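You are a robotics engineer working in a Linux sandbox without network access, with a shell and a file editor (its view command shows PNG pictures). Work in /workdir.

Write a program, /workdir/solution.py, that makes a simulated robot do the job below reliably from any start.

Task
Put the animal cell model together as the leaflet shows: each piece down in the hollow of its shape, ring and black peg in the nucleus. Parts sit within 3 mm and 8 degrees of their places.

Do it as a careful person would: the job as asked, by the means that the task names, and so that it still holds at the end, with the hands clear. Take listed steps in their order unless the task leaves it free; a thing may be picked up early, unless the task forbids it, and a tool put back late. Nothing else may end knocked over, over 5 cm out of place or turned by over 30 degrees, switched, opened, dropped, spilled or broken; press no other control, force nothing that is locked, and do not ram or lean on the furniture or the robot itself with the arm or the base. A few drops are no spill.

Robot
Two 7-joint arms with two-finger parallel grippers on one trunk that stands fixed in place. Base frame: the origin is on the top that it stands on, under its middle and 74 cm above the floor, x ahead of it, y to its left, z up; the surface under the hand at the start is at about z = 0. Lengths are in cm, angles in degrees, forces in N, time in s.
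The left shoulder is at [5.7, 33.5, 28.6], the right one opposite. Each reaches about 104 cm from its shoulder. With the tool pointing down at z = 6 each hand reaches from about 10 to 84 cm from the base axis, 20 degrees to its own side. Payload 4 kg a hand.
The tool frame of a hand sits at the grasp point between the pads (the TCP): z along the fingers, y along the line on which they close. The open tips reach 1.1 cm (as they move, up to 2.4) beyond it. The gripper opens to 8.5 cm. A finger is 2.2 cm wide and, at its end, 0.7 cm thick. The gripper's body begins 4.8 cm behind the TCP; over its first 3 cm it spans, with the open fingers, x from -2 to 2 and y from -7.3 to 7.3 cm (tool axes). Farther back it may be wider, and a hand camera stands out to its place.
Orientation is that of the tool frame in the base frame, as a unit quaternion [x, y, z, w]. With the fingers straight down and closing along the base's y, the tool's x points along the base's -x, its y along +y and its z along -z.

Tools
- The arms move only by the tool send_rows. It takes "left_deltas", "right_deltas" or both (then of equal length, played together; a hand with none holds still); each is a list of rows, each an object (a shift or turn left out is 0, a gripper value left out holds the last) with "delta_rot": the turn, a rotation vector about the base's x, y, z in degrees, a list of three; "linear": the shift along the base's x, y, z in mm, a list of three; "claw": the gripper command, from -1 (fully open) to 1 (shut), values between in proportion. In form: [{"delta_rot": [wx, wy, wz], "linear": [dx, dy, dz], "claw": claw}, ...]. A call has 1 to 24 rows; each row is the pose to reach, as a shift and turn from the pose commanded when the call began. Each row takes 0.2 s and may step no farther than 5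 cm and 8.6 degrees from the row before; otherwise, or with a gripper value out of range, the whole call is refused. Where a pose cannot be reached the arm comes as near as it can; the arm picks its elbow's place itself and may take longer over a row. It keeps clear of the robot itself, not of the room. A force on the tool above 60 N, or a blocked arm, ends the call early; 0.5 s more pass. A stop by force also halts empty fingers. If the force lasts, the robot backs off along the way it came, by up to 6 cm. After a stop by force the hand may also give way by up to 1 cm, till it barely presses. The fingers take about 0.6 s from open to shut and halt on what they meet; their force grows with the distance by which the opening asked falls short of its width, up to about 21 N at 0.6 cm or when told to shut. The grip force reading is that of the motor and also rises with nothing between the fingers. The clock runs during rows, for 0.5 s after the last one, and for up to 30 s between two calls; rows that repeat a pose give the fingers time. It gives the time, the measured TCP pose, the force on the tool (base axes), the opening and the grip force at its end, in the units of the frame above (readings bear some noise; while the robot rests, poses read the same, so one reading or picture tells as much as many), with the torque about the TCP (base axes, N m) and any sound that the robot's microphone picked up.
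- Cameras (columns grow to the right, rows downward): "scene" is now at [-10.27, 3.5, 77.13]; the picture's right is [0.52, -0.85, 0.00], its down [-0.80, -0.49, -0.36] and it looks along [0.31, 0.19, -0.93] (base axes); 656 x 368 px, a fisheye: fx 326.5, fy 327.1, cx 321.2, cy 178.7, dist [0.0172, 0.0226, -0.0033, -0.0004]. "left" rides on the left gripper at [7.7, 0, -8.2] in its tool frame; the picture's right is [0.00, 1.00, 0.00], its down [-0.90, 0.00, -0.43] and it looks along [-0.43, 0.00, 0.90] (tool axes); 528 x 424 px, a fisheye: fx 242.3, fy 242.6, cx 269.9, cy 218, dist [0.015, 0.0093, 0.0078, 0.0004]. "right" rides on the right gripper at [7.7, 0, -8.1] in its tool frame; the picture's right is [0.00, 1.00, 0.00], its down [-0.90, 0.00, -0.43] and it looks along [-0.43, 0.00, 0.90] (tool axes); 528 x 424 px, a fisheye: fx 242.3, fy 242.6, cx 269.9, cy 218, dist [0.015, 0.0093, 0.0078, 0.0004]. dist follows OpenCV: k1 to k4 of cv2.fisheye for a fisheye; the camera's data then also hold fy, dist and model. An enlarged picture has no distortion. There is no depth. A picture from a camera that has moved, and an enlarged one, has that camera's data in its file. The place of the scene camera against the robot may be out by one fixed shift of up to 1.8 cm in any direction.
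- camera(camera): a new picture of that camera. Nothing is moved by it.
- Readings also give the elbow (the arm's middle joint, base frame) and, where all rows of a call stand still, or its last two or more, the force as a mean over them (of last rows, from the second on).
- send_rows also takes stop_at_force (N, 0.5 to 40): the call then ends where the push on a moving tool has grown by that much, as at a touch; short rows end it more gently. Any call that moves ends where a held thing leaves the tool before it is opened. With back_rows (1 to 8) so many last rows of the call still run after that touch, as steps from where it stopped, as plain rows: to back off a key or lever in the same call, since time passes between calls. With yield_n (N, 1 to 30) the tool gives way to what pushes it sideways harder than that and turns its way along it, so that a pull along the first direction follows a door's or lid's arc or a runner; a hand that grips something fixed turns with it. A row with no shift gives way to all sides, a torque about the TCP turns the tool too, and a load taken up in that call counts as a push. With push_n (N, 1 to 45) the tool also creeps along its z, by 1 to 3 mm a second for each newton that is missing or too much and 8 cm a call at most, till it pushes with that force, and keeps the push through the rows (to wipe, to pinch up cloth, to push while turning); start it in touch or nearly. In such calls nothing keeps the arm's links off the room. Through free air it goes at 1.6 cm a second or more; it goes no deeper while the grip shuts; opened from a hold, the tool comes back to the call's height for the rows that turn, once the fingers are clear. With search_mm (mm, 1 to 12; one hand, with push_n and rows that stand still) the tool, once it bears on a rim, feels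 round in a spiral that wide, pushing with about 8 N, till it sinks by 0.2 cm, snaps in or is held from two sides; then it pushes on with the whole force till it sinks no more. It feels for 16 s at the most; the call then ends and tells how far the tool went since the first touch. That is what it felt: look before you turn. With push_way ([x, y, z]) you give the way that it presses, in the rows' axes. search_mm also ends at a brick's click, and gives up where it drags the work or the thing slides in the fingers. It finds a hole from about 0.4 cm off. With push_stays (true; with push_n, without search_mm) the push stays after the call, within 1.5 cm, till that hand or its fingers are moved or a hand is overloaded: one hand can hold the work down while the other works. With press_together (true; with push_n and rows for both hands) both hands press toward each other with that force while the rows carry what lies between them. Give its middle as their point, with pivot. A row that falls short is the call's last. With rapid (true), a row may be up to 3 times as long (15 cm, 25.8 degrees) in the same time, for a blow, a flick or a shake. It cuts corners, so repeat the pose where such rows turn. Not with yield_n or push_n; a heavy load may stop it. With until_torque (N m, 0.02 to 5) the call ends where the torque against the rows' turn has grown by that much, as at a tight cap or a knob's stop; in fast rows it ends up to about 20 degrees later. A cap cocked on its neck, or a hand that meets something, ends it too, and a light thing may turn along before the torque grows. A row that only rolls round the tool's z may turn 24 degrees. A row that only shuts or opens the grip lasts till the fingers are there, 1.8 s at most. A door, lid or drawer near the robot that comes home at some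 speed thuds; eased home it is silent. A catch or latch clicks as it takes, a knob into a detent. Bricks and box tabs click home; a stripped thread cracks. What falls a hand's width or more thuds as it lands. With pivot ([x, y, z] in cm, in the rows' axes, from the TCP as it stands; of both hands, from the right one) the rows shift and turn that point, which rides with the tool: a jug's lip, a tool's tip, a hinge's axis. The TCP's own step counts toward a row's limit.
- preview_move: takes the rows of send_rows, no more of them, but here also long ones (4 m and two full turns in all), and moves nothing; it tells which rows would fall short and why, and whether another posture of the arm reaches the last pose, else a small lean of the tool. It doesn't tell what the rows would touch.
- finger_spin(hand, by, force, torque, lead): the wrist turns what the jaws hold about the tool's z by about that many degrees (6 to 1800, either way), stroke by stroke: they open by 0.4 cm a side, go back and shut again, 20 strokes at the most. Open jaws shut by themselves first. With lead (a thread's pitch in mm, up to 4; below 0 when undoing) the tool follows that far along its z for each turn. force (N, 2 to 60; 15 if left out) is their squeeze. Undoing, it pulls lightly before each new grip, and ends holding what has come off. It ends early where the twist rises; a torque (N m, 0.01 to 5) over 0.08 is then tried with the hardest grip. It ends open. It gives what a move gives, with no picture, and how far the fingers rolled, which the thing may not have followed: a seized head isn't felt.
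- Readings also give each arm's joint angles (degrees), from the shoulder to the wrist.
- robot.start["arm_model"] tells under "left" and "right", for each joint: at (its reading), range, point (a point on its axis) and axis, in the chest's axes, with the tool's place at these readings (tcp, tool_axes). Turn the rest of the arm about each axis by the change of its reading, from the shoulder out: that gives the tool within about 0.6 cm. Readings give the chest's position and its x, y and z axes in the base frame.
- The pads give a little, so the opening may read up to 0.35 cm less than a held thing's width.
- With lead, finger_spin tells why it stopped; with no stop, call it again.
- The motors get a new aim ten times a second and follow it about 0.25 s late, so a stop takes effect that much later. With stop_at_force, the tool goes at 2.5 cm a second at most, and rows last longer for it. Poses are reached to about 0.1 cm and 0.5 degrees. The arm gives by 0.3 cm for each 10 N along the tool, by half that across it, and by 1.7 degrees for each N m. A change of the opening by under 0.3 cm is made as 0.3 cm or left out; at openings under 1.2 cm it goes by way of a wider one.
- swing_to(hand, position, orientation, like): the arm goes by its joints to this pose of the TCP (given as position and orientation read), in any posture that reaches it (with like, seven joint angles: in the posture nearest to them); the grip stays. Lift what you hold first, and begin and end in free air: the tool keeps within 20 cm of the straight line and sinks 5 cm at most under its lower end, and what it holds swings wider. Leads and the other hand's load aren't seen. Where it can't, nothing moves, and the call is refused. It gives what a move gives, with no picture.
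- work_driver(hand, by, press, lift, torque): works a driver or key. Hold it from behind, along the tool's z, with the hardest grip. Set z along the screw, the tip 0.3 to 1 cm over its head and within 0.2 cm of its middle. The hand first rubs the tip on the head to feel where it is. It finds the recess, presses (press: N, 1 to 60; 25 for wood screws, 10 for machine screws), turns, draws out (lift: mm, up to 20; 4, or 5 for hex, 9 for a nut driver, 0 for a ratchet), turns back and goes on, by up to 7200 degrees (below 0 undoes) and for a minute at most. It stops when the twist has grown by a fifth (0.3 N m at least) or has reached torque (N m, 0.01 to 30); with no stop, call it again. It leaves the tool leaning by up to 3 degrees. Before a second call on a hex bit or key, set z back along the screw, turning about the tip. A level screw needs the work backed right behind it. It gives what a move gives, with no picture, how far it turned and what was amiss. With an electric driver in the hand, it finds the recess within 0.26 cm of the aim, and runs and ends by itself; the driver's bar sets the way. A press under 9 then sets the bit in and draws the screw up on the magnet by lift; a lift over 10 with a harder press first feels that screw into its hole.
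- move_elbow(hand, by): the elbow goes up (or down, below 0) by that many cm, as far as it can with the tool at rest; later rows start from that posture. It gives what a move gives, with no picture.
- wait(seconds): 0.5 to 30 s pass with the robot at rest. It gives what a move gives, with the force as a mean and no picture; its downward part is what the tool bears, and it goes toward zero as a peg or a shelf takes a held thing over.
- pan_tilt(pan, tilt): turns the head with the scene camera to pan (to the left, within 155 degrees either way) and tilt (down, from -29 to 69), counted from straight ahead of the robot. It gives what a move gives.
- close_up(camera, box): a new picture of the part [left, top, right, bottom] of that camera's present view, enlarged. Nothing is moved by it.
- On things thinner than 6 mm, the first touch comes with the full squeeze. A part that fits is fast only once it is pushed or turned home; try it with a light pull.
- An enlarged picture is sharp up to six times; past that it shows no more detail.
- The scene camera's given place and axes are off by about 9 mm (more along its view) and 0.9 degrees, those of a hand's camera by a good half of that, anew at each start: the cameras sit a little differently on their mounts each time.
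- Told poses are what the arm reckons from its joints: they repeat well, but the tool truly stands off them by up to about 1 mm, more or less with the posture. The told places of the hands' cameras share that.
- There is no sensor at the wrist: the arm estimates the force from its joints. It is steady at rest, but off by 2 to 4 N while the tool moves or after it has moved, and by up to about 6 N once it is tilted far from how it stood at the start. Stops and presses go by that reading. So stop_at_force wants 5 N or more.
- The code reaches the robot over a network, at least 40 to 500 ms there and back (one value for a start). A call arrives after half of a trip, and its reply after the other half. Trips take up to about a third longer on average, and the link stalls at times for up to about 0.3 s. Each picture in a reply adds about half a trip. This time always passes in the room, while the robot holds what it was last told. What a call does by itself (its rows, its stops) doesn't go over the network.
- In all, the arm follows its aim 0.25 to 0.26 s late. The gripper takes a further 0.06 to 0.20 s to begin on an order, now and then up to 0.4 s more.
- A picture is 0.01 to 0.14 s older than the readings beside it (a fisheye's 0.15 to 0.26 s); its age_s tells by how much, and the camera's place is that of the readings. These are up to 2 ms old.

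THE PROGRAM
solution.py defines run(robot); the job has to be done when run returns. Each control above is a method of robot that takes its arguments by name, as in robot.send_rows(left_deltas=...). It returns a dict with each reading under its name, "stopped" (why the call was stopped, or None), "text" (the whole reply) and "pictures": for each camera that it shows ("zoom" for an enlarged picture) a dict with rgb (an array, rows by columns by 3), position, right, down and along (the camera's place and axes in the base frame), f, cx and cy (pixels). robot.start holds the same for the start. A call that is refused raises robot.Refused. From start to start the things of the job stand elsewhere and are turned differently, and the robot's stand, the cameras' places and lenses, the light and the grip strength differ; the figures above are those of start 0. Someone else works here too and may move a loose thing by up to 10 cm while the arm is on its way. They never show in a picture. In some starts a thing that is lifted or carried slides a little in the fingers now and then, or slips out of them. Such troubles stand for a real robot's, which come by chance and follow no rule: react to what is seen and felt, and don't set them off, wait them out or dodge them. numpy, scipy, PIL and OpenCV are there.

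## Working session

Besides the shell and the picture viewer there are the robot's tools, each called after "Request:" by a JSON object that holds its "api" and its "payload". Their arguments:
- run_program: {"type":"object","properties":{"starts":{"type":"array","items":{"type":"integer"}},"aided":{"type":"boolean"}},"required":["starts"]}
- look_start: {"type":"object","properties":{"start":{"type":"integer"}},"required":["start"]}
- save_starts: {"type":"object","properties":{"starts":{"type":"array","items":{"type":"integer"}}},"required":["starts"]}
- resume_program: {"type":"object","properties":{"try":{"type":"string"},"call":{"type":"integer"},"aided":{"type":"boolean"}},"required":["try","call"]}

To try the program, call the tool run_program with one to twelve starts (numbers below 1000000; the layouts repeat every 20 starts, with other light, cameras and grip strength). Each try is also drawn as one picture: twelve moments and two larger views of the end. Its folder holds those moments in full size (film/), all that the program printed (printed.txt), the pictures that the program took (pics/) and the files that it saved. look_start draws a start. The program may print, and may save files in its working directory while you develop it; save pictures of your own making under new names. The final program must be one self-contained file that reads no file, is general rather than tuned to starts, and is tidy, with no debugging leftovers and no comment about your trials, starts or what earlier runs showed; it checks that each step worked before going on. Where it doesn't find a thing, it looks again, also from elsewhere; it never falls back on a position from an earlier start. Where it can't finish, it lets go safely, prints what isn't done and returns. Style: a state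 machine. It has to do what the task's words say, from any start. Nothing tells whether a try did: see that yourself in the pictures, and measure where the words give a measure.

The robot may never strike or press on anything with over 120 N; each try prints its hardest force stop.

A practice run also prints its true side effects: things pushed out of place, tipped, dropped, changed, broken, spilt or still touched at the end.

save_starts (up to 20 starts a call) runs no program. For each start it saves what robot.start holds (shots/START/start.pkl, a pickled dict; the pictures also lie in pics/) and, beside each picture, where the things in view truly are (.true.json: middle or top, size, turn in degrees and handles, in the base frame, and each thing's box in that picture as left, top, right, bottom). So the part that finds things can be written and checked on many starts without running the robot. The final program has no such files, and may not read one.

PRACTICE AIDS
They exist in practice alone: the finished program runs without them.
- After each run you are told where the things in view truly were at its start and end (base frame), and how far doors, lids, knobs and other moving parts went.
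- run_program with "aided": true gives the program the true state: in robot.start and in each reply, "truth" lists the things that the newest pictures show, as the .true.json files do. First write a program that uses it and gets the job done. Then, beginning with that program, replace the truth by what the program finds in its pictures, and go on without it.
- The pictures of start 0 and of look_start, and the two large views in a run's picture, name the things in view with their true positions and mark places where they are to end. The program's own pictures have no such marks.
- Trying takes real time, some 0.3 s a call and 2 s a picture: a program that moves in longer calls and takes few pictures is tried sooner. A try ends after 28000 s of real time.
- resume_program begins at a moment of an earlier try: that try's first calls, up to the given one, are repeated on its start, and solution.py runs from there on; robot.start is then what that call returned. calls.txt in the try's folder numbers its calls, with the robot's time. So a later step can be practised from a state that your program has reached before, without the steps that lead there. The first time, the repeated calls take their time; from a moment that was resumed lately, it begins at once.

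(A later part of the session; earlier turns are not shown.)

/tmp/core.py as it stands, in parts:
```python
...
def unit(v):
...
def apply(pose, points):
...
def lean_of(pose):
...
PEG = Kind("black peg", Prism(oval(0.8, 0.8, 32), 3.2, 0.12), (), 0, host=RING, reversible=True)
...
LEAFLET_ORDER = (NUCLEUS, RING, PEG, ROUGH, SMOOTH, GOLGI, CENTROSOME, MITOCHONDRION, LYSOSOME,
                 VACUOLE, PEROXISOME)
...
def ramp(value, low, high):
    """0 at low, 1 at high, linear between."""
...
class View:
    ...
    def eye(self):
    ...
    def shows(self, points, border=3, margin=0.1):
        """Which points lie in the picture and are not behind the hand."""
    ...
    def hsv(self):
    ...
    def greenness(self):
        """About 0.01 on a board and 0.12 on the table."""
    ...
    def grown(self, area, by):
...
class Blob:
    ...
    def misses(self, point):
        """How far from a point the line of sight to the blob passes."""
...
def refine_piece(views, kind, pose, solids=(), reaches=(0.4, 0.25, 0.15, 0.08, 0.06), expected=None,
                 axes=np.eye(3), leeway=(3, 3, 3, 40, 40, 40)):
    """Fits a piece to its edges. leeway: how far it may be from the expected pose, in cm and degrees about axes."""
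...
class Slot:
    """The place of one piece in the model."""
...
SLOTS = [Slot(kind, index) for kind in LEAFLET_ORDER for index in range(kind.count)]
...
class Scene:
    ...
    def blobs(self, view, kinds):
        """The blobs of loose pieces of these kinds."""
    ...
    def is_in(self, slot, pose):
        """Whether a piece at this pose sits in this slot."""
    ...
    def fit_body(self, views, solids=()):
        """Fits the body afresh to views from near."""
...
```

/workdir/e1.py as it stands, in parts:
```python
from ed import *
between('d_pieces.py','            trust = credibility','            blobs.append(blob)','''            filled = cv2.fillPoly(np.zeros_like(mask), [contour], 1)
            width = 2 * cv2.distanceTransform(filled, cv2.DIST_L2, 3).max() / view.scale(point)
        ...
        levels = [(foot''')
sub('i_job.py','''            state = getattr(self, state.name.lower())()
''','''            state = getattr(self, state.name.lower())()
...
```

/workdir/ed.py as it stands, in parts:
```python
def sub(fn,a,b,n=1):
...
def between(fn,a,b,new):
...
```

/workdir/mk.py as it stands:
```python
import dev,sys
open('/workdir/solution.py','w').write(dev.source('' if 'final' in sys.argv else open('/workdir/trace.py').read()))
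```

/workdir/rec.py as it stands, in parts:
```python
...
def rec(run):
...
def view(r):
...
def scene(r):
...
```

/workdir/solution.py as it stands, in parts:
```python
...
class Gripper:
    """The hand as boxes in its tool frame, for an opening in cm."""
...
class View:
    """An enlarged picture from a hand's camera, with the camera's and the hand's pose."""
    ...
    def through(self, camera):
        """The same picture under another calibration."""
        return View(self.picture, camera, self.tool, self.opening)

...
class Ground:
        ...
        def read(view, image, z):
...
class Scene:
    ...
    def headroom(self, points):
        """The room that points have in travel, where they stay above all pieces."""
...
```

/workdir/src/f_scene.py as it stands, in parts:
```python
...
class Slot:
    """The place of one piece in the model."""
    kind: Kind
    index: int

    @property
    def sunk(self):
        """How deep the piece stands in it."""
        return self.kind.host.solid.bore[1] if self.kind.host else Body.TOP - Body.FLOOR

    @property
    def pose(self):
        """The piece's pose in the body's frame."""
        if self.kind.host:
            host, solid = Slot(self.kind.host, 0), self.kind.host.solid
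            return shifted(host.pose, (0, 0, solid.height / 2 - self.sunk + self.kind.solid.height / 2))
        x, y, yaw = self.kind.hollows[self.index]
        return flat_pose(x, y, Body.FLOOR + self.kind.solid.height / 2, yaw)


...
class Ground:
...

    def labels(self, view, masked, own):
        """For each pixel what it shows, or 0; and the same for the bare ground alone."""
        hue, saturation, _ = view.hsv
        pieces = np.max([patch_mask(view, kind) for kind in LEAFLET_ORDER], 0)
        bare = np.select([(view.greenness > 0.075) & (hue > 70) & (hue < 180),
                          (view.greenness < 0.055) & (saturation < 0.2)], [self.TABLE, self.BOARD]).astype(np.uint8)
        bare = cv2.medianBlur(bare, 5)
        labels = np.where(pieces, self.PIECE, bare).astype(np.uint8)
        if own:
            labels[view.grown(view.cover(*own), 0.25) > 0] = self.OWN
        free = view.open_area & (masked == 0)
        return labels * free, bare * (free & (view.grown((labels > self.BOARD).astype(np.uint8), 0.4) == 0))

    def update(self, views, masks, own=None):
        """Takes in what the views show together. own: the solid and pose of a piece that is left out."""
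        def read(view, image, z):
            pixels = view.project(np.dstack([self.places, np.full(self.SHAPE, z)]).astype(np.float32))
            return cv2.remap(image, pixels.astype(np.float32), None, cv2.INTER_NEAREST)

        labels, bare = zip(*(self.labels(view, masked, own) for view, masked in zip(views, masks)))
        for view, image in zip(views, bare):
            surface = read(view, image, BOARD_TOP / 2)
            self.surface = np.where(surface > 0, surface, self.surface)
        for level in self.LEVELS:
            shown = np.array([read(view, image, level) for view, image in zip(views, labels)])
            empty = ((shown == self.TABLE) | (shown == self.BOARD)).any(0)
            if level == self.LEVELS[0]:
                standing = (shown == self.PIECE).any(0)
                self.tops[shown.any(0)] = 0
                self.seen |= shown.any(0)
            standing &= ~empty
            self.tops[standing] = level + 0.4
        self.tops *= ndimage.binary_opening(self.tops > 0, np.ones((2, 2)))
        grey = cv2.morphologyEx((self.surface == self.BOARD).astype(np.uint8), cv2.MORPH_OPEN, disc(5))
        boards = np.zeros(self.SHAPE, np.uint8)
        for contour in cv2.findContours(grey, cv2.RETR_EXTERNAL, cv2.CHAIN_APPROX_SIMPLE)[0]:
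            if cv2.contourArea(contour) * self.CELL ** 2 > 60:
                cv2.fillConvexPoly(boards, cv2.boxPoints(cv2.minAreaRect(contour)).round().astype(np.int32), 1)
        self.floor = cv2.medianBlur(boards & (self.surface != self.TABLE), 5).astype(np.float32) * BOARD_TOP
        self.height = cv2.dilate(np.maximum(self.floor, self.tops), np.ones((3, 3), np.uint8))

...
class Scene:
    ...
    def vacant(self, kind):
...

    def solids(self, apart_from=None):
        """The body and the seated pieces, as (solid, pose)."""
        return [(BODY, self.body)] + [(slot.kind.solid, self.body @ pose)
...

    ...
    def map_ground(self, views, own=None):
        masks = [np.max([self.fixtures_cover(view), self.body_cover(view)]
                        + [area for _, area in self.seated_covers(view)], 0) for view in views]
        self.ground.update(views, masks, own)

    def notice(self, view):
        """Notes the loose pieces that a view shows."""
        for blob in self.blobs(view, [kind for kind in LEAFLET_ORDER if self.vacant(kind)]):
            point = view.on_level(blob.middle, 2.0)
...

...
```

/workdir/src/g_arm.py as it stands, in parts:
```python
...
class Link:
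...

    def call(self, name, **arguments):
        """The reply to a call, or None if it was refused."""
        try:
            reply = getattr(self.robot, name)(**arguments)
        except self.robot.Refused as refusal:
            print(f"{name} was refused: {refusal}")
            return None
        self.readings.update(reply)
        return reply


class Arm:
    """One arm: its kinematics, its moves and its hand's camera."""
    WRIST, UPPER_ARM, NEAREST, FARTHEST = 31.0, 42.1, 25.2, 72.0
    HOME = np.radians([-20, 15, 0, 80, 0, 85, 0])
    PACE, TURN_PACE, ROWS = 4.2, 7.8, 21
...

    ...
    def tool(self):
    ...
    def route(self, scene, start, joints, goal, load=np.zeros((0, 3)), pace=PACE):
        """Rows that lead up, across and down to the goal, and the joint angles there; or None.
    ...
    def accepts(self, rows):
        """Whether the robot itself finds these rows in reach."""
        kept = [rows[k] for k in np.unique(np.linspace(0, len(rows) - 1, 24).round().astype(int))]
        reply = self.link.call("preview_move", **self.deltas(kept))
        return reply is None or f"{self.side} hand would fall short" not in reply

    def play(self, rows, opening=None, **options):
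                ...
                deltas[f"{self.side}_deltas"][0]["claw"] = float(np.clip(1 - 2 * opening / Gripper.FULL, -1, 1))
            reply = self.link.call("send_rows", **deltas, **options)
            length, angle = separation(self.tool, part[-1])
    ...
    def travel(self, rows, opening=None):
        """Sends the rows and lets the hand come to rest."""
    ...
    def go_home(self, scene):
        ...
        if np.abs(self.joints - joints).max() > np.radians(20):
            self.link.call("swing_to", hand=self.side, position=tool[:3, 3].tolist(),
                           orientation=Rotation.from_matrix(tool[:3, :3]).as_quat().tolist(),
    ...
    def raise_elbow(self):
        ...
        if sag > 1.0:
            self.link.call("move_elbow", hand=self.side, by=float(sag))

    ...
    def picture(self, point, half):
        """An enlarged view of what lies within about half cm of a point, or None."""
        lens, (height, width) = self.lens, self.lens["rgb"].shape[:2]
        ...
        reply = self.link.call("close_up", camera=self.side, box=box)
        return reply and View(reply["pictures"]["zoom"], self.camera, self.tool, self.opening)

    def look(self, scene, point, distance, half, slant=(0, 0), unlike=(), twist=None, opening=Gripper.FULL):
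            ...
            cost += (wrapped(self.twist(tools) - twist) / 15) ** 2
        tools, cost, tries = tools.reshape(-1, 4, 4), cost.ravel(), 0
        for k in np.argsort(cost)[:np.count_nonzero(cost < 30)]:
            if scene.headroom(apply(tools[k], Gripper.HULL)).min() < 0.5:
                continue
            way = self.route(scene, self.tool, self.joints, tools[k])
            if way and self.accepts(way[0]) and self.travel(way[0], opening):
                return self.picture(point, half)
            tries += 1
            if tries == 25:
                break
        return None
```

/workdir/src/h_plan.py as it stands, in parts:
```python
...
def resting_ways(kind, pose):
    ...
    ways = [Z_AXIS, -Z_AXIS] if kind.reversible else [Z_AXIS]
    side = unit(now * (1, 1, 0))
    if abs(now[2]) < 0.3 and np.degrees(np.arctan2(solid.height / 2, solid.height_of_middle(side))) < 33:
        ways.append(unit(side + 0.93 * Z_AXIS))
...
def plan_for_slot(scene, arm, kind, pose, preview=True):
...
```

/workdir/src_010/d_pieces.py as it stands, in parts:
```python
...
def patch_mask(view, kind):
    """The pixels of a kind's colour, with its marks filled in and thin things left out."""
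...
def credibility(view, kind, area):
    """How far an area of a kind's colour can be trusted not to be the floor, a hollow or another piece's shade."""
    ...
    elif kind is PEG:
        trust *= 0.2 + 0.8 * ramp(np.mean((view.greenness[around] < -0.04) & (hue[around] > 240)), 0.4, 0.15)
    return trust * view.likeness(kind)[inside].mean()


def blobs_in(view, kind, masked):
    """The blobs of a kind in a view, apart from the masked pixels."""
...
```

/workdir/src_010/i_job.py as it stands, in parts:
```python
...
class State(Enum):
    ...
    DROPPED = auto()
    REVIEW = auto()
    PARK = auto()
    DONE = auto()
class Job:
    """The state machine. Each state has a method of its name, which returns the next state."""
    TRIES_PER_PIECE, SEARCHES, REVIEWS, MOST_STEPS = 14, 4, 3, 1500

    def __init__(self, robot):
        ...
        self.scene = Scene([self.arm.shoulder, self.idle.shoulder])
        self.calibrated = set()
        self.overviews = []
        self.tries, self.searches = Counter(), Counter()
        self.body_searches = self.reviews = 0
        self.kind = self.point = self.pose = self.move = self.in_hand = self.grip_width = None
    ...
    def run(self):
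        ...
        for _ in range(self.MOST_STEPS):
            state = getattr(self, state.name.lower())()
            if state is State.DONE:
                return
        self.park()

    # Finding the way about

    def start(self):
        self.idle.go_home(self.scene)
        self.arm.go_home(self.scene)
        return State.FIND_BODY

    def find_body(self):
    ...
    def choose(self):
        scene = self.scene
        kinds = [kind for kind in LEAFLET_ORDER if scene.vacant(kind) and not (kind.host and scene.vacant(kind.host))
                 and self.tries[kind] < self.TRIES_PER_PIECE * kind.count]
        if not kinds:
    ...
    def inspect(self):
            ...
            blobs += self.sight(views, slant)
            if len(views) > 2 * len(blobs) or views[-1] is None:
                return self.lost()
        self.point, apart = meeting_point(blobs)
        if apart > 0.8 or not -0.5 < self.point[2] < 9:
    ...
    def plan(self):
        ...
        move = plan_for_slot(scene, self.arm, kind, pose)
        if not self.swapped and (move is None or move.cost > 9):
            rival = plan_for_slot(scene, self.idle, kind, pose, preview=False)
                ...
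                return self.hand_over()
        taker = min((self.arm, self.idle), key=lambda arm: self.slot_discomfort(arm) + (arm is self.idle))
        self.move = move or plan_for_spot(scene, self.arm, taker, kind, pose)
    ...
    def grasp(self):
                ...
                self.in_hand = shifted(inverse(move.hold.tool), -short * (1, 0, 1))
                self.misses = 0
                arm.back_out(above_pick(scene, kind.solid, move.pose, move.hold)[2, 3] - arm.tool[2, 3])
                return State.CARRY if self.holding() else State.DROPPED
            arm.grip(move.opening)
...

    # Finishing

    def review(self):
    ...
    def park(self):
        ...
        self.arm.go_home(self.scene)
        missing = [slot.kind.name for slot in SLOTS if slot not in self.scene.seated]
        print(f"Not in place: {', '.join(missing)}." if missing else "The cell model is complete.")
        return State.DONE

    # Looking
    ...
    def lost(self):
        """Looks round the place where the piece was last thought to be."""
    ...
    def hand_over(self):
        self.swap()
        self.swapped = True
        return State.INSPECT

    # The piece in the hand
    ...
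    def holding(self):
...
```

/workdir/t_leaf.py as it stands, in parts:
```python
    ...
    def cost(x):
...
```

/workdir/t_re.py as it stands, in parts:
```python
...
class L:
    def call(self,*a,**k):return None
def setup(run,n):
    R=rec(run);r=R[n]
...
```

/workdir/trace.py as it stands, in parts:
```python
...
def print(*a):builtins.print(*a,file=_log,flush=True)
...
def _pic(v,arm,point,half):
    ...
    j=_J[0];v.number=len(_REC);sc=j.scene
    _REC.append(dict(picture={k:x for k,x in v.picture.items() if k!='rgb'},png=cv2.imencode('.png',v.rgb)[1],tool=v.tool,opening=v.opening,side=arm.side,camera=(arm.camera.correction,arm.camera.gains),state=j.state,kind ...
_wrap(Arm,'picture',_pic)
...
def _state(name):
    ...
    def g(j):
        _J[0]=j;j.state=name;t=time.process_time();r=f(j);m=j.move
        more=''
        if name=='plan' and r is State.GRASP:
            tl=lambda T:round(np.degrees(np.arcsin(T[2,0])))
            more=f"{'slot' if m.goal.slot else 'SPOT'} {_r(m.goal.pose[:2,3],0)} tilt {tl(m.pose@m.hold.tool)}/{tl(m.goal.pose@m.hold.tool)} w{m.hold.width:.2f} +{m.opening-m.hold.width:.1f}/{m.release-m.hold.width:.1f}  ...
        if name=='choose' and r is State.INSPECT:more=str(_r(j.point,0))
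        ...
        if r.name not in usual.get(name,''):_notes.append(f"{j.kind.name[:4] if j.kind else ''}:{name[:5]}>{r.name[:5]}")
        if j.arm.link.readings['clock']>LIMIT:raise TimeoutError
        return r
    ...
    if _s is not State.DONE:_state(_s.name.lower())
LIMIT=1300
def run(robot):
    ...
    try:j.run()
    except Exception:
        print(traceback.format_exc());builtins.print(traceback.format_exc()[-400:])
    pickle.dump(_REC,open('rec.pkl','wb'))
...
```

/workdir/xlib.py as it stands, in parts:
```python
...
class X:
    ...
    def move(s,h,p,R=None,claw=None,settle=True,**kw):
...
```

```bash
cd /workdir && cat > t7.py <<'E'
from t_re import *
from multiprocessing import Pool
def one(s):
    R=rec(f'010_start{s}');out=[]
    for n,r in enumerate(R):
        if r['leaflet'] is None or r['state'] not in('survey','inspect','seek'):continue
        if r['state']=='inspect' and r['kind'] not in('black peg','rough reticulum','nucleus') :continue
        v=view(r);sc=scene(r)
        T=[t for t in r['truth'] if t['name']=='model nucleolus']
        for b in sc.blobs(v,[PEG]):
            if b.weight<.2:continue
            a=cv2.fillPoly(np.zeros(v.size[::-1],np.uint8),[b.contour.astype(np.int32)],1)>0
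            true=bool(T) and b.misses(np.array(T[0]['centre']))<1.3
            sh=v.hsv[2][a]/np.median(v.hsv[2]);around=(v.grown(a.astype(np.uint8),.5)>a)
            out.append([true,b.weight,*np.percentile(sh,(20,50,85)),np.median(v.hsv[1][a]),np.median(v.greenness[a]),np.mean(v.hsv[1][around]>.3),s,n])
    return out
A=np.array(sum(Pool(2).map(one,[0,1,5,6,8,9,11,13,16,18]),[]));np.set_printoptions(precision=2,suppress=True,linewidth=150)
print(len(A[A[:,0]==1]));print(np.percentile(A[A[:,0]==1][:,1:8],(0,5,50,95,100),axis=0));print(A[A[:,0]==0][:,1:])
E
python3 t7.py
```

```text
86
[[ 0.23  0.2   0.24  0.32  0.06 -0.2   0.  ]
 [ 0.4   0.23  0.32  0.44  0.08 -0.17  0.  ]
 [ 0.99  0.36  0.48  0.59  0.13 -0.12  0.  ]
 [ 1.01  0.5   0.63  0.8   0.19 -0.07  0.  ]
 [ 1.01  0.62  0.7   0.91  0.23 -0.05  0.  ]]
[[  0.93   0.33   0.33   0.34   0.11  -0.03   0.     1.    27.  ]
 [  0.98   0.17   0.21   0.26   0.07  -0.02   0.51   6.    57.  ]
 [  0.23   0.42   0.45   0.48   0.05  -0.04   0.33   9.    27.  ]
 [  0.27   0.23   0.32   0.36   0.03   0.     0.    11.    19.  ]
 [  0.63   0.18   0.2    0.28   0.07  -0.02   0.46  18.    58.  ]
 [  0.72   0.17   0.19   0.26   0.07  -0.02   0.47  18.    59.  ]
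 [  0.53   0.19   0.21   0.28   0.07  -0.02   0.47  18.    62.  ]
 [  0.73   0.17   0.2    0.26   0.06  -0.02   0.46  18.    63.  ]
 [  0.65   0.18   0.21   0.28   0.05  -0.02   0.45  18.    66.  ]
 [  0.74   0.15   0.2    0.28   0.06  -0.02   0.5   18.    67.  ]
 [  0.52   0.3    0.34   0.37   0.03  -0.02   0.28  18.   153.  ]
 [  0.35   0.17   0.2    0.29   0.08  -0.03   0.47  18.   157.  ]
 [  0.63   0.16   0.21   0.29   0.05  -0.02   0.46  18.   158.  ]
 [  0.4    0.2    0.26   0.32   0.04  -0.03   0.56  18.   218.  ]
 [  0.6    0.18   0.24   0.33   0.06  -0.04   0.5   18.   222.  ]
 [  0.68   0.17   0.2    0.27   0.06  -0.02   0.45  18.   227.  ]
 [  0.71   0.17   0.2    0.26   0.06  -0.02   0.46  18.   229.  ]]
```

```bash
cd /workdir && python3 - <<'E'
from ed import *
sub('d_pieces.py','''        trust *= 0.2 + 0.8 * ramp(np.mean((view.greenness[around] < -0.04) & (hue[around] > 240)), 0.4, 0.15)
''','''        trust *= 0.2 + 0.8 * ramp(np.mean((view.greenness[around] < -0.04) & (hue[around] > 240)), 0.4, 0.15)
        trust *= ramp(np.median(view.greenness[inside]), -0.025, -0.055)
''')
sub('d_pieces.py','''def blobs_in(''','''def credible_patches(view, kind, masked):
    """The pixels that seem to show a piece of this kind, whole or in part, apart from the masked ones."""
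    count, parts = cv2.connectedComponents(patch_mask(view, kind) & ~masked)
    return np.isin(parts, [k for k in range(1, count) if credibility(view, kind, (parts == k).astype(np.uint8)) > 0.15])


def blobs_in(''')
sub('f_scene.py','def labels(self, view, masked, own):','def labels(self, view, masked, kinds, own):')
sub('f_scene.py','np.max([patch_mask(view, kind) for kind in LEAFLET_ORDER], 0)','np.max([credible_patches(view, kind, masked) for kind in kinds], 0)')
sub('f_scene.py','''    def update(self, views, masks, own=None):
        """Takes in what the views show together. own: the solid and pose of a piece that is left out."""''','''    def update(self, views, masks, kinds, own=None):
        """Takes in what the views show together.

        kinds: those that may lie about. own: the solid and pose of a piece that is left out.
        """''')
sub('f_scene.py','self.labels(view, masked, own)','self.labels(view, masked, kinds, own)')
sub('f_scene.py','self.ground.update(views, masks, own)','self.ground.update(views, masks, self.loose_kinds, own)')
sub('f_scene.py','self.blobs(view, [kind for kind in LEAFLET_ORDER if self.vacant(kind)])','self.blobs(view, self.loose_kinds)')
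sub('f_scene.py','''    def solids(self''','''    @property
    def loose_kinds(self):
        return [kind for kind in LEAFLET_ORDER if self.vacant(kind)]

    def solids(self''')
sub('i_job.py','''[kind for kind in LEAFLET_ORDER if scene.vacant(kind) and not (kind.host and scene.vacant(kind.host))
                 and self.tries[kind] < self.TRIES_PER_PIECE * kind.count]''','''[kind for kind in scene.loose_kinds
                 if kind.host not in scene.loose_kinds and self.tries[kind] < self.TRIES_PER_PIECE * kind.count]''')
sub('h_plan.py','''    side = unit(now * (1, 1, 0))
''','''    if lean_of(pose) < 35:
        return ways[:1]
    side = unit(now * (1, 1, 0))
''')
between('i_job.py','''        if not self.swapped and (move is None''','''        taker = min(''','''        if not self.swapped and kind not in self.handed_over and (move is None or move.cost > 9):
            rival = plan_for_slot(scene, self.idle, kind, pose, preview=False)
            if rival and rival.cost + 4 < (move.cost if move else 18):
                return self.hand_over()
''')
sub('i_job.py','''        self.swapped = True
''','''        self.swapped = True
        self.handed_over.add(self.kind)
''')
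sub('i_job.py','''                self.misses = 0
''','''                self.misses = 0
                self.handed_over.discard(kind)
''')
sub('i_job.py','self.calibrated = set()','self.calibrated, self.handed_over = set(), set()')
E
time python3 t_re.py 010_start18 50 51 | tail -5; python3 lg.py 010_start1 'chroma' 14 | cut -c1-150
```

```text
own None
rival None
spot own SPOT [50. 48.] up [0. 0. 1.] tilt 0/0 w2.33 +1.7/1.2 c1.7 at [ 0.  -0.1  1.3]
spot other SPOT [35. -2.] up [0. 0. 1.] tilt 0/0 w2.33 +1.7/1.2 c6.8 at [ 0.  -0.1  1.3]
[array([17.46920813, 18.06981357,  3.71000506])]
103 r chroma choose->INSPECT [23.0, 33.0, 2.0]
    ! no view right [23.0, 33.0, 2.0]
    ! no view right [23.0, 33.0, 2.0]
    ! previews {"the arm would meet the robot's body": 18, 'joint 6, 7 at its end ': 32}
103 r chroma inspect->CHOOSE
103 r chroma choose->SEEK
120 r chroma seek->CHOOSE
120 r chroma choose->SEEK
160 r chroma seek->CHOOSE cpu5.8
160 r chroma choose->INSPECT [23.0, 33.0, 2.0]
    ! no view right [23.0, 33.0, 2.0]
    ! previews {"the arm would meet the robot's body": 14, 'joint 6, 7 at its end ': 15, 'joint 7 at its end ': 1}
172 r chroma inspect->CHOOSE
172 r chroma choose->INSPECT [23.0, 33.0, 2.0]
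    fit [54, 55] q0.78 [23.11, 32.54, 1.71] lean 0
181 r chroma inspect->PLAN cpu1.1
181 r chroma plan->GRASP slot [27.0, 7.0] tilt 0/0 w4.00 +1.7/1.2 c1.5
    refit [56] chroma q0.76 n108 [0.08, 0.01, -0.0] [0.0, -0.0, 0.0]
    feel True [0.07, 0.08, 0.04] F [-0.6, 0.3, 1.7] w 5.72
    grip 0 -> 3.96 37.2
191 r chroma grasp->CARRY
194 r chroma carry->ALIGN
    held 57 chroma q0.91 n76 [-0.05, 0.08, 0.06] [0.2, 1.2, -0.0]
    feel True [0.01, -0.06, -0.0] F [-0.3, 0.1, 2.0] w 3.96
    held 58 chroma q0.90 n78 [-0.01, -0.03, 0.03] [0.2, -0.0, -0.0]
    feel True [-0.03, -0.09, -0.01] F [-0.2, -0.2, 2.7] w 3.96
199 r chroma align->INSERT
real	0m4.808s
user	0m4.866s
sys	0m0.298s
```

```bash
cd /workdir && python3 lg.py 010_start6 'black' 22 | cut -c1-170
```

```text
143 l black  choose->INSPECT [51.0, 23.0, 2.0]
    fit [33, 34] q0.77 [51.67, 23.38, 0.75] lean 86
150 l black  inspect->PLAN
158 r black  plan->INSPECT cpu2.0
    fit [35, 36] q0.83 [51.71, 23.36, 0.83] lean 90
    ! previews {'joint 7 at its end ': 3}
169 r black  inspect->PLAN
    ! previews {'joint 7 at its end ': 24}
169 r black  plan->CHOOSE cpu2.2
186 l black  choose->INSPECT [52.0, 23.0, 1.0]
    fit [37, 38] q0.83 [51.66, 23.44, 0.63] lean 90
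195 l black  inspect->PLAN
204 r black  plan->INSPECT cpu2.0
    fit [39, 40] q0.79 [51.69, 23.34, 0.78] lean 89
214 r black  inspect->PLAN
214 r black  plan->CHOOSE cpu1.5
221 l black  choose->INSPECT [52.0, 23.0, 1.0]
    fit [41, 42] q0.73 [51.7, 23.4, 0.82] lean 88
227 l black  inspect->PLAN
227 l black  plan->GRASP cpu1.4 SPOT [53.0, 54.0] tilt -7/33 w3.20 +1.7/1.2 c15.6
    refit [43] black  q0.83 n52 [-0.07, 0.01, -0.0] [0.0, 0.0, -0.0]
    feel True [0.03, 0.02, -0.02] F [0.8, -1.0, -0.8] w 4.91
    grip 0 -> 0.0 25.9
    grip 4.9 -> 4.96 0.1
242 l black  grasp->INSPECT
249 l black  inspect->CHOOSE
249 l black  choose->INSPECT [47.0, 16.0, 2.0]
    fit [46, 47] q0.82 [46.87, 16.27, 0.83] lean 90
256 l black  inspect->PLAN
    ! previews {'joint 7 at its end ': 11}
256 l black  plan->GRASP cpu1.5 SPOT [46.0, 20.0] tilt -30/60 w1.60 +0.9/1.2 c21.1
    refit [48] black  q0.85 n54 [0.01, 0.02, -0.0] [-0.0, 0.0, 0.0]
    feel True [0.0, 0.03, -0.01] F [0.3, 0.1, 0.1] w 2.48
    grip 0 -> 1.55 33.7
273 l black  grasp->CARRY
278 l black  carry->SET_DOWN
    held 49 black  q0.91 n29 [0.04, 0.06, 0.03] [0.0, 0.7, 0.1]
    feel True [-0.06, -0.03, -0.04] F [1.7, 1.8, -4.4] w 1.55
    feel False [0.07, -0.05, 0.24] F [1.8, 1.7, -3.0] w 1.55
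    grip 2.8 -> 2.84 0.1
287 l black  set_down->INSPECT
    fit [50, 51] q0.74 [45.56, 19.97, 1.65] lean 0
298 l black  inspect->PLAN
```

```bash
cd /workdir && for s in 5 11 16 9 13; do echo "== $s"; cat runs/010_start$s/printed.txt | tail -1 | cut -c1-400; done; python3 lg.py 010_start11 'rough' 40 | grep -v "feel True\|refit" | cut -c1-170 | head -70
```

```text
== 5
14 seated; clock 1084 real 811 blac:carry>SET_D blac:set_d>INSPE blac:carry>SET_D blac:set_d>INSPE smoo:carry>DROPP smoo:dropp>CHOOS smoo:carry>SET_D smoo:set_d>INSPE cent:inspe>CHOOS cent:grasp>DROPP cent:dropp>CHOOS cent:carry>SET_D cent:set_d>INSPE cent:carry>SET_D cent:set_d>INSPE
== 11
14 seated; clock 786 real 717 blac:inspe>CHOOS roug:carry>SET_D roug:set_d>INSPE roug:plan>INSPE roug:carry>SET_D roug:set_d>INSPE roug:plan>INSPE roug:grasp>INSPE roug:inspe>CHOOS roug:plan>INSPE cent:plan>INSPE
== 16
14 seated; clock 971 real 748 cent:carry>SET_D cent:set_d>INSPE mito:carry>SET_D mito:set_d>INSPE mito:carry>SET_D mito:set_d>INSPE mito:carry>SET_D mito:set_d>INSPE mito:inser>ALIGN vacu:inspe>CHOOS
== 9
11 seated; clock 1309 real 1097 nucl:grasp>INSPE nucl:inspe>CHOOS roug:carry>SET_D roug:set_d>INSPE roug:carry>DROPP roug:dropp>CHOOS roug:carry>SET_D roug:set_d>INSPE roug:carry>SET_D roug:set_d>INSPE roug:carry>SET_D roug:set_d>INSPE roug:carry>SET_D roug:set_d>INSPE roug:carry>SET_D roug:set_d>INSPE roug:inspe>CHOOS roug:carry>SET_D roug:set_d>INSPE roug:inspe>CHOOS roug:carry>SET_D roug:set_d>
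== 13
14 seated; clock 791 real 652 mito:plan>INSPE mito:carry>SET_D mito:set_d>INSPE lyso:inser>ALIGN pero:revie>CHOOS chro:inspe>CHOOS
178 l rough  choose->INSPECT [16.0, 53.0, 2.0]
    fit [40, 41] q0.78 [15.24, 51.17, 1.78] lean 5
184 l rough  inspect->PLAN cpu1.0
184 l rough  plan->GRASP SPOT [36.0, 44.0] tilt 15/20 w2.46 +1.7/1.2 c10.7
    grip 0 -> 2.41 34.2
195 l rough  grasp->CARRY
199 l rough  carry->SET_DOWN
    held 43 rough  q0.88 n118 [0.03, 0.06, -0.04] [-0.7, 0.2, 0.7]
    feel False [0.01, -0.01, 0.34] F [-0.8, 1.6, -0.5] w 2.41
    grip 3.66 -> 3.71 0.0
207 l rough  set_down->INSPECT
    fit [45, 46] q0.76 [36.47, 43.99, 1.9] lean 0
212 l rough  inspect->PLAN cpu1.5
    ! previews {'joint 6, 7 at its end ': 20}
220 r rough  plan->INSPECT cpu1.2
    fit [47, 48] q0.67 [36.47, 43.99, 1.78] lean 0
    ! previews {'joint 7 at its end ': 19, 'joint 4 at its end ': 4}
233 r rough  inspect->PLAN cpu1.4
233 r rough  plan->GRASP SPOT [52.0, -20.0] tilt 30/30 w2.42 +1.7/1.2 c19.1
    grip 0 -> 2.41 33.6
244 r rough  grasp->CARRY
251 r rough  carry->SET_DOWN
    held 50 rough  q0.88 n84 [0.06, 0.03, -0.05] [-0.1, 0.6, 0.3]
    grip 3.62 -> 3.64 0.1
260 r rough  set_down->INSPECT
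    fit [51, 52] q0.81 [51.49, -20.49, 1.38] lean 0
266 r rough  inspect->PLAN cpu1.4
    ! previews {'joint 6, 7 at its end ': 17, 'joint 7 at its end ': 3}
274 l rough  plan->INSPECT cpu1.2
    fit [53, 54] q0.87 [51.53, -20.43, 1.33] lean 0
    ! previews {'joint 7 at its end ': 2}
286 l rough  inspect->PLAN cpu1.2
286 l rough  plan->GRASP slot [30.0, 5.0] tilt 0/0 w2.33 +1.7/0.7 c7.6
    grip 0 -> 0.0 20.6
    grip 4.03 -> 4.01 0.1
298 l rough  grasp->INSPECT
304 l rough  inspect->CHOOSE
311 r rough  choose->INSPECT [59.0, -25.0, 2.0]
    fit [58, 59] q0.85 [59.27, -24.1, 1.41] lean 0
318 r rough  inspect->PLAN cpu1.3
    ! previews {'joint 6, 7 at its end ': 12, 'joint 7 at its end ': 8}
326 l rough  plan->INSPECT cpu1.3
    fit [60, 61] q0.92 [59.28, -24.01, 1.36] lean 0
    ! previews {'joint 7 at its end ': 1}
336 l rough  inspect->PLAN cpu1.1
336 l rough  plan->GRASP slot [30.0, 5.0] tilt 10/10 w2.36 +1.7/1.2 c10.2
    grip 0 -> 2.31 34.0
347 l rough  grasp->CARRY
353 l rough  carry->ALIGN
    held 63 rough  q0.76 n102 [-0.18, -0.01, 0.09] [1.0, -2.6, 0.3]
    held 64 rough  q0.89 n103 [0.01, -0.0, 0.02] [0.5, -0.1, 0.5]
358 l rough  align->INSERT
    grip 3.56 -> 3.57 0.1
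362 l rough  insert->CHECK
362 l rough  check->CHOOSE
```

```bash
cd /workdir && python3 lg.py 010_start16 'mitoch' 60 | grep -v "feel True\|refit\|inspect->PLAN\|grasp->CARRY\|carry->" | cut -c1-170 | head -100
```

```text
446 r mitoch choose->INSPECT [33.0, -10.0, 2.0]
    fit [69, 70] q0.84 [33.27, -10.17, 1.2] lean 88
    fit [69, 70, 71, 72] q0.68 [33.28, -10.23, 1.21] lean 88
468 r mitoch plan->GRASP SPOT [41.0, -24.0] tilt -38/50 w4.52 +1.7/1.2 c19.0
    grip 0 -> 4.52 32.6
    held 74 mitoch q0.75 n54 [0.03, 0.03, -0.03] [-0.3, -2.7, 0.6]
    feel False [-0.01, 0.0, 0.37] F [-2.4, -0.1, 2.7] w 4.52
    grip 5.72 -> 5.68 0.1
498 r mitoch set_down->INSPECT
    fit [75, 76] q0.90 [40.99, -23.54, 2.0] lean 179
    fit [75, 76, 77, 78] q0.86 [41.0, -23.52, 1.94] lean 180
516 r mitoch plan->GRASP SPOT [41.0, -24.0] tilt 60/-30 w4.52 +1.7/1.2 c12.8
    grip 0 -> 4.52 32.6
    held 80 mitoch q0.88 n48 [-0.01, 0.01, 0.01] [-0.0, 0.0, 0.1]
    feel False [0.06, -0.03, 0.27] F [0.3, -0.2, 0.1] w 4.52
    grip 5.72 -> 5.76 0.1
547 r mitoch set_down->INSPECT
    fit [81, 82] q0.80 [41.08, -23.48, 1.79] lean 90
    fit [81, 82, 83, 84] q0.83 [41.05, -23.48, 1.82] lean 90
571 r mitoch plan->GRASP SPOT [41.0, -24.0] tilt 60/-30 w4.52 +1.7/1.2 c12.5
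    grip 0 -> 4.52 33.1
    held 86 mitoch q0.76 n34 [-0.11, -0.02, -0.02] [-0.0, -1.6, 0.1]
    feel False [-0.07, 0.06, 0.4] F [-1.0, -0.7, 1.4] w 4.52
    grip 5.72 -> 5.68 0.1
602 r mitoch set_down->INSPECT
    fit [87, 88] q0.90 [40.94, -23.29, 1.92] lean 0
610 r mitoch plan->GRASP slot [37.0, -4.0] tilt 0/0 w2.07 +1.7/1.2 c0.7
    grip 0 -> 2.08 32.4
    held 90 mitoch q0.89 n34 [0.01, 0.03, 0.26] [0.2, -0.4, -0.1]
    held 91 mitoch q0.74 n43 [0.42, -0.04, -0.01] [-0.1, 2.9, -0.4]
635 r mitoch align->INSERT cpu1.0
    feel False [-0.02, -0.03, 1.14] F [0.0, -0.1, 1.2] w 2.08
638 r mitoch insert->ALIGN
    held 93 mitoch q0.79 n41 [-0.26, -0.01, 0.31] [0.0, -3.0, -0.5]
    held 95 mitoch q0.86 n41 [-0.0, 0.03, -0.02] [-0.1, 0.1, -0.1]
645 r mitoch align->INSERT
    grip 3.27 -> 3.28 0.0
650 r mitoch insert->CHECK
650 r mitoch check->CHOOSE
650 r mitoch choose->INSPECT [29.0, -29.0, 2.0]
    fit [99, 100] q0.88 [28.98, -29.5, 2.0] lean 0
663 r mitoch plan->GRASP slot [34.0, 19.0] tilt 10/10 w2.13 +1.7/1.2 c4.6
    grip 0 -> 2.12 33.1
    held 102 mitoch q0.80 n39 [0.05, 0.01, 0.03] [0.1, -0.1, -0.7]
    held 103 mitoch q0.75 n38 [-0.02, 0.03, -0.05] [0.0, 0.3, -0.3]
689 r mitoch align->INSERT
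    grip 3.33 -> 3.28 0.2
694 r mitoch insert->CHECK
694 r mitoch check->CHOOSE
701 l mitoch choose->INSPECT [40.0, 40.0, 2.0]
    fit [106, 107] q0.88 [40.31, 39.62, 1.95] lean 0
709 l mitoch plan->GRASP slot [27.0, 5.0] tilt 0/0 w2.07 +1.7/1.2 c1.7
    grip 0 -> 2.08 33.0
    held 109 mitoch q0.89 n37 [-0.02, 0.02, 0.02] [-0.0, -0.0, -0.1]
    body [109] [-0.01, 0.02, 0.02] 0.1 s0.53 n27
    held 111 mitoch q0.86 n36 [-0.03, 0.02, -0.04] [0.1, -0.0, -0.2]
    body [111] [0.02, -0.08, 0.03] -0.0 s0.61 n17
735 l mitoch align->INSERT
    grip 3.27 -> 3.28 0.1
740 l mitoch insert->CHECK
740 l mitoch check->CHOOSE
```

```bash
cd /workdir && cat > t7.py <<'E'
from t_re import *
from multiprocessing import Pool
def one(s):
    R=rec(f'010_start{s}');out=[]
    for n,r in enumerate(R):
        if r['state'] not in('check','review') or n%2:continue
        v=view(r);sc=scene(r)
        f=sc.fit_body([v])
        if f.quality<.5 or f.count<20 or v.eye[2]>36:continue
        sc.body=f.pose
        for slot in SLOTS:
            P=sc.body@slot.pose;k=slot.kind
            if not v.shows(apply(P,k.solid.hull[::9]),3).mean()>.8 or k.host and Slot(k.host,0) not in sc.seated:continue
            there=any(KINDS.get(t['name']) is k and np.linalg.norm(np.array(t['centre'])-P[:3,3])<1.5 for t in r['truth'])
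            fits=[refine_piece([v],k,P,sc.solids(slot),re,leeway=(1,1,.01,.1,.1,10 if k.symmetry else .1)) for re in((0.2,0.12,0.08,0.06),(0.4,0.25,0.15,0.08,0.06))]
            g=max(fits,key=lambda f:f.quality);out.append((k.name,there,g.quality,sc.is_in(slot,g.pose)))
    return out
A=sum(Pool(2).map(one,[0,1,5,6,8,11,13,16]),[])
for k in LEAFLET_ORDER:
    for th in(1,0):
        q=[a[2] for a in A if a[0]==k.name and a[1]==th]
        if q:print(k.name[:8],th,len(q),np.percentile(q,(0,10,50,100)).round(2),'in',np.mean([a[3] for a in A if a[0]==k.name and a[1]==th]).round(2),end=' | ')
    print()
E
time python3 t7.py
```

```text
nucleus 1 50 [0.36 0.45 0.67 0.85] in 0.96 | 
chromati 1 43 [0.37 0.41 0.61 0.82] in 1.0 | 
black pe 1 38 [0.34 0.4  0.51 0.79] in 1.0 | 
rough re 1 25 [0.36 0.45 0.68 0.89] in 1.0 | rough re 0 13 [0.25 0.35 0.45 0.51] in 0.38 | 
smooth r 1 36 [0.35 0.44 0.74 0.91] in 1.0 | smooth r 0 2 [0.29 0.3  0.37 0.45] in 0.5 | 
golgi bo 1 39 [0.38 0.48 0.7  0.87] in 0.97 | golgi bo 0 3 [0.32 0.33 0.35 0.44] in 0.33 | 
centroso 1 41 [0.32 0.4  0.58 0.79] in 1.0 | centroso 0 4 [0.25 0.28 0.38 0.54] in 0.25 | 
mitochon 1 96 [0.34 0.4  0.57 0.96] in 0.96 | mitochon 0 12 [0.23 0.25 0.41 0.56] in 0.33 | 
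lysosome 1 53 [0.37 0.46 0.82 0.95] in 1.0 | lysosome 0 11 [0.16 0.21 0.55 0.69] in 0.45 | 
vacuole 1 35 [0.47 0.54 0.8  0.91] in 0.97 | vacuole 0 13 [0.23 0.27 0.38 0.79] in 0.31 | 
peroxiso 1 25 [0.5  0.54 0.73 0.94] in 1.0 | peroxiso 0 13 [0.21 0.27 0.38 0.8 ] in 0.38 | 
real	0m17.016s
user	0m30.925s
sys	0m0.459s
```

```bash
cd /workdir && python3 - <<'E'
from ed import *
sub('i_job.py','''            if len(views) > 2 * len(blobs) or views[-1] is None:
                return self.lost()
''','''            if views[-1] is None:
                return self.lost() if self.swapped else self.hand_over()
            if len(views) > 2 * len(blobs):
                return self.lost()
''')
between('g_arm.py','        tools, cost, tries = tools.reshape',None,'''        tools, cost, tries = tools.reshape(-1, 4, 4), cost.ravel(), 0
        while cost.min() < 30 and tries < 25:
            tool, cost[cost.argmin()] = tools[cost.argmin()], np.inf
            if scene.headroom(apply(tool, Gripper.HULL)).min() < 0.5:
                continue
            way = self.route(scene, self.tool, self.joints, tool)
            if way and self.accepts(way[0]) and self.travel(way[0], opening):
                return self.picture(point, half)
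            tries += 1
            cost += 2 * ramp(np.linalg.norm(tools[:, :3, :3] - tool[:3, :3], axis=(1, 2)), 1.0, 0.3)
        return None
''')
between('g_arm.py','    def call(self','class Arm','''    def call(self, name, **arguments):
        reply = getattr(self.robot, name)(**arguments)
        self.readings.update(reply)
        return reply

    def attempt(self, name, **arguments):
        """The reply to a call, or None if it was refused."""
        try:
            return self.call(name, **arguments)
        except self.robot.Refused as refusal:
            print(f"{name} was refused: {refusal}")
            return None


''')
s=open('src/g_arm.py').read()
for n in('preview_move','swing_to','move_elbow'):s=s.replace(f'link.call("{n}"',f'link.attempt("{n}"')
s=s.replace('reply = self.link.call("send_rows", **deltas','reply = self.link.attempt("send_rows", **deltas')
s=s.replace('return reply and View(','return View(').replace('half cm of a point, or None."""','half cm of a point."""')
open('src/g_arm.py','w').write(s)
sub('i_job.py','''            state = getattr(self, state.name.lower())()
            if state is State.DONE:
                return
        self.park()
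''','''            try:
                state = getattr(self, state.name.lower())()
            except Exception as trouble:
                print(f"{state.name} went wrong: {trouble!r}")
                state = State.DONE if state is State.PARK else State.RECOVER
            if state is State.DONE:
                break
        else:
            self.park()
        missing = [slot.kind.name for slot in SLOTS if slot not in self.scene.seated]
        print(f"Not in place: {', '.join(missing)}." if missing else "The cell model is complete.")
''')
sub('i_job.py','''        missing = [slot.kind.name for slot in SLOTS if slot not in self.scene.seated]
        print(f"Not in place: {', '.join(missing)}." if missing else "The cell model is complete.")
        return State.DONE
''','''        return State.DONE
''')
sub('i_job.py','''    # Finishing
''','''    def recover(self):
        """Goes on from a step that broke off."""
        self.recoveries += 1
        if self.recoveries > self.RECOVERIES:
            return State.PARK
        if self.holding():
            return State.PUT_BACK
        return State.CHOOSE if len(self.calibrated) == 2 else State.FIND_BODY

    # Finishing
''')
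sub('i_job.py','''    REVIEW = auto()
''','''    RECOVER = auto()
    REVIEW = auto()
''')
sub('i_job.py','TRIES_PER_PIECE, SEARCHES, REVIEWS, MOST_STEPS = 14, 4, 3, 1500','TRIES_PER_PIECE, SEARCHES, REVIEWS, RECOVERIES, MOST_STEPS = 14, 4, 3, 12, 1500')
sub('i_job.py','self.body_searches = self.reviews = 0','self.body_searches = self.reviews = self.recoveries = 0')
s=open('trace.py').read()
s=s.replace("t=time.process_time();r=f(j);m=j.move","t=time.process_time()\n        try:r=f(j)\n        except Exception:\n            print(traceback.format_exc());_notes.append('EXC');raise\n        m=j.move")
s=s.replace("raise TimeoutError","raise KeyboardInterrupt").replace("    except Exception:\n        print(traceback.format_exc());builtins","    except BaseException:\n        print(traceback.format_exc());builtins").replace("LIMIT=1300","LIMIT=2000")
s=s.replace('''{k:x for k,x in v.picture.items() if k!='rgb'},png''','''{k:x for k,x in v.picture.items() if k!='rgb'},joints=arm.joints,png''')
open('trace.py','w').write(s)
s=open('t_re.py').read().replace("    def call(self,*a,**k):return None","    def call(self,*a,**k):return None\n    attempt=call");open('t_re.py','w').write(s)
E
python3 mk.py && python3 -c "
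import ast;ast.parse(open('solution.py').read())" && grep -n "link.call\|link.attempt" src/*.py
```

```text
src/g_arm.py:214:        reply = self.link.attempt("preview_move", **self.deltas(kept))
src/g_arm.py:223:            reply = self.link.attempt("send_rows", **deltas, **options)
src/g_arm.py:245:            self.link.attempt("swing_to", hand=self.side, position=tool[:3, 3].tolist(),
src/g_arm.py:257:            self.link.attempt("move_elbow", hand=self.side, by=float(sag))
src/g_arm.py:270:        self.link.call("send_rows", **self.deltas([self.tool] * 2), push_n=8, push_way=[0, 0, -1], search_mm=10 * radius)
src/g_arm.py:279:        self.link.call("send_rows", **{f"{self.side}_deltas": [{"claw": claw}]})
src/g_arm.py:290:        reply = self.link.call("close_up", camera=self.side, box=box)
```

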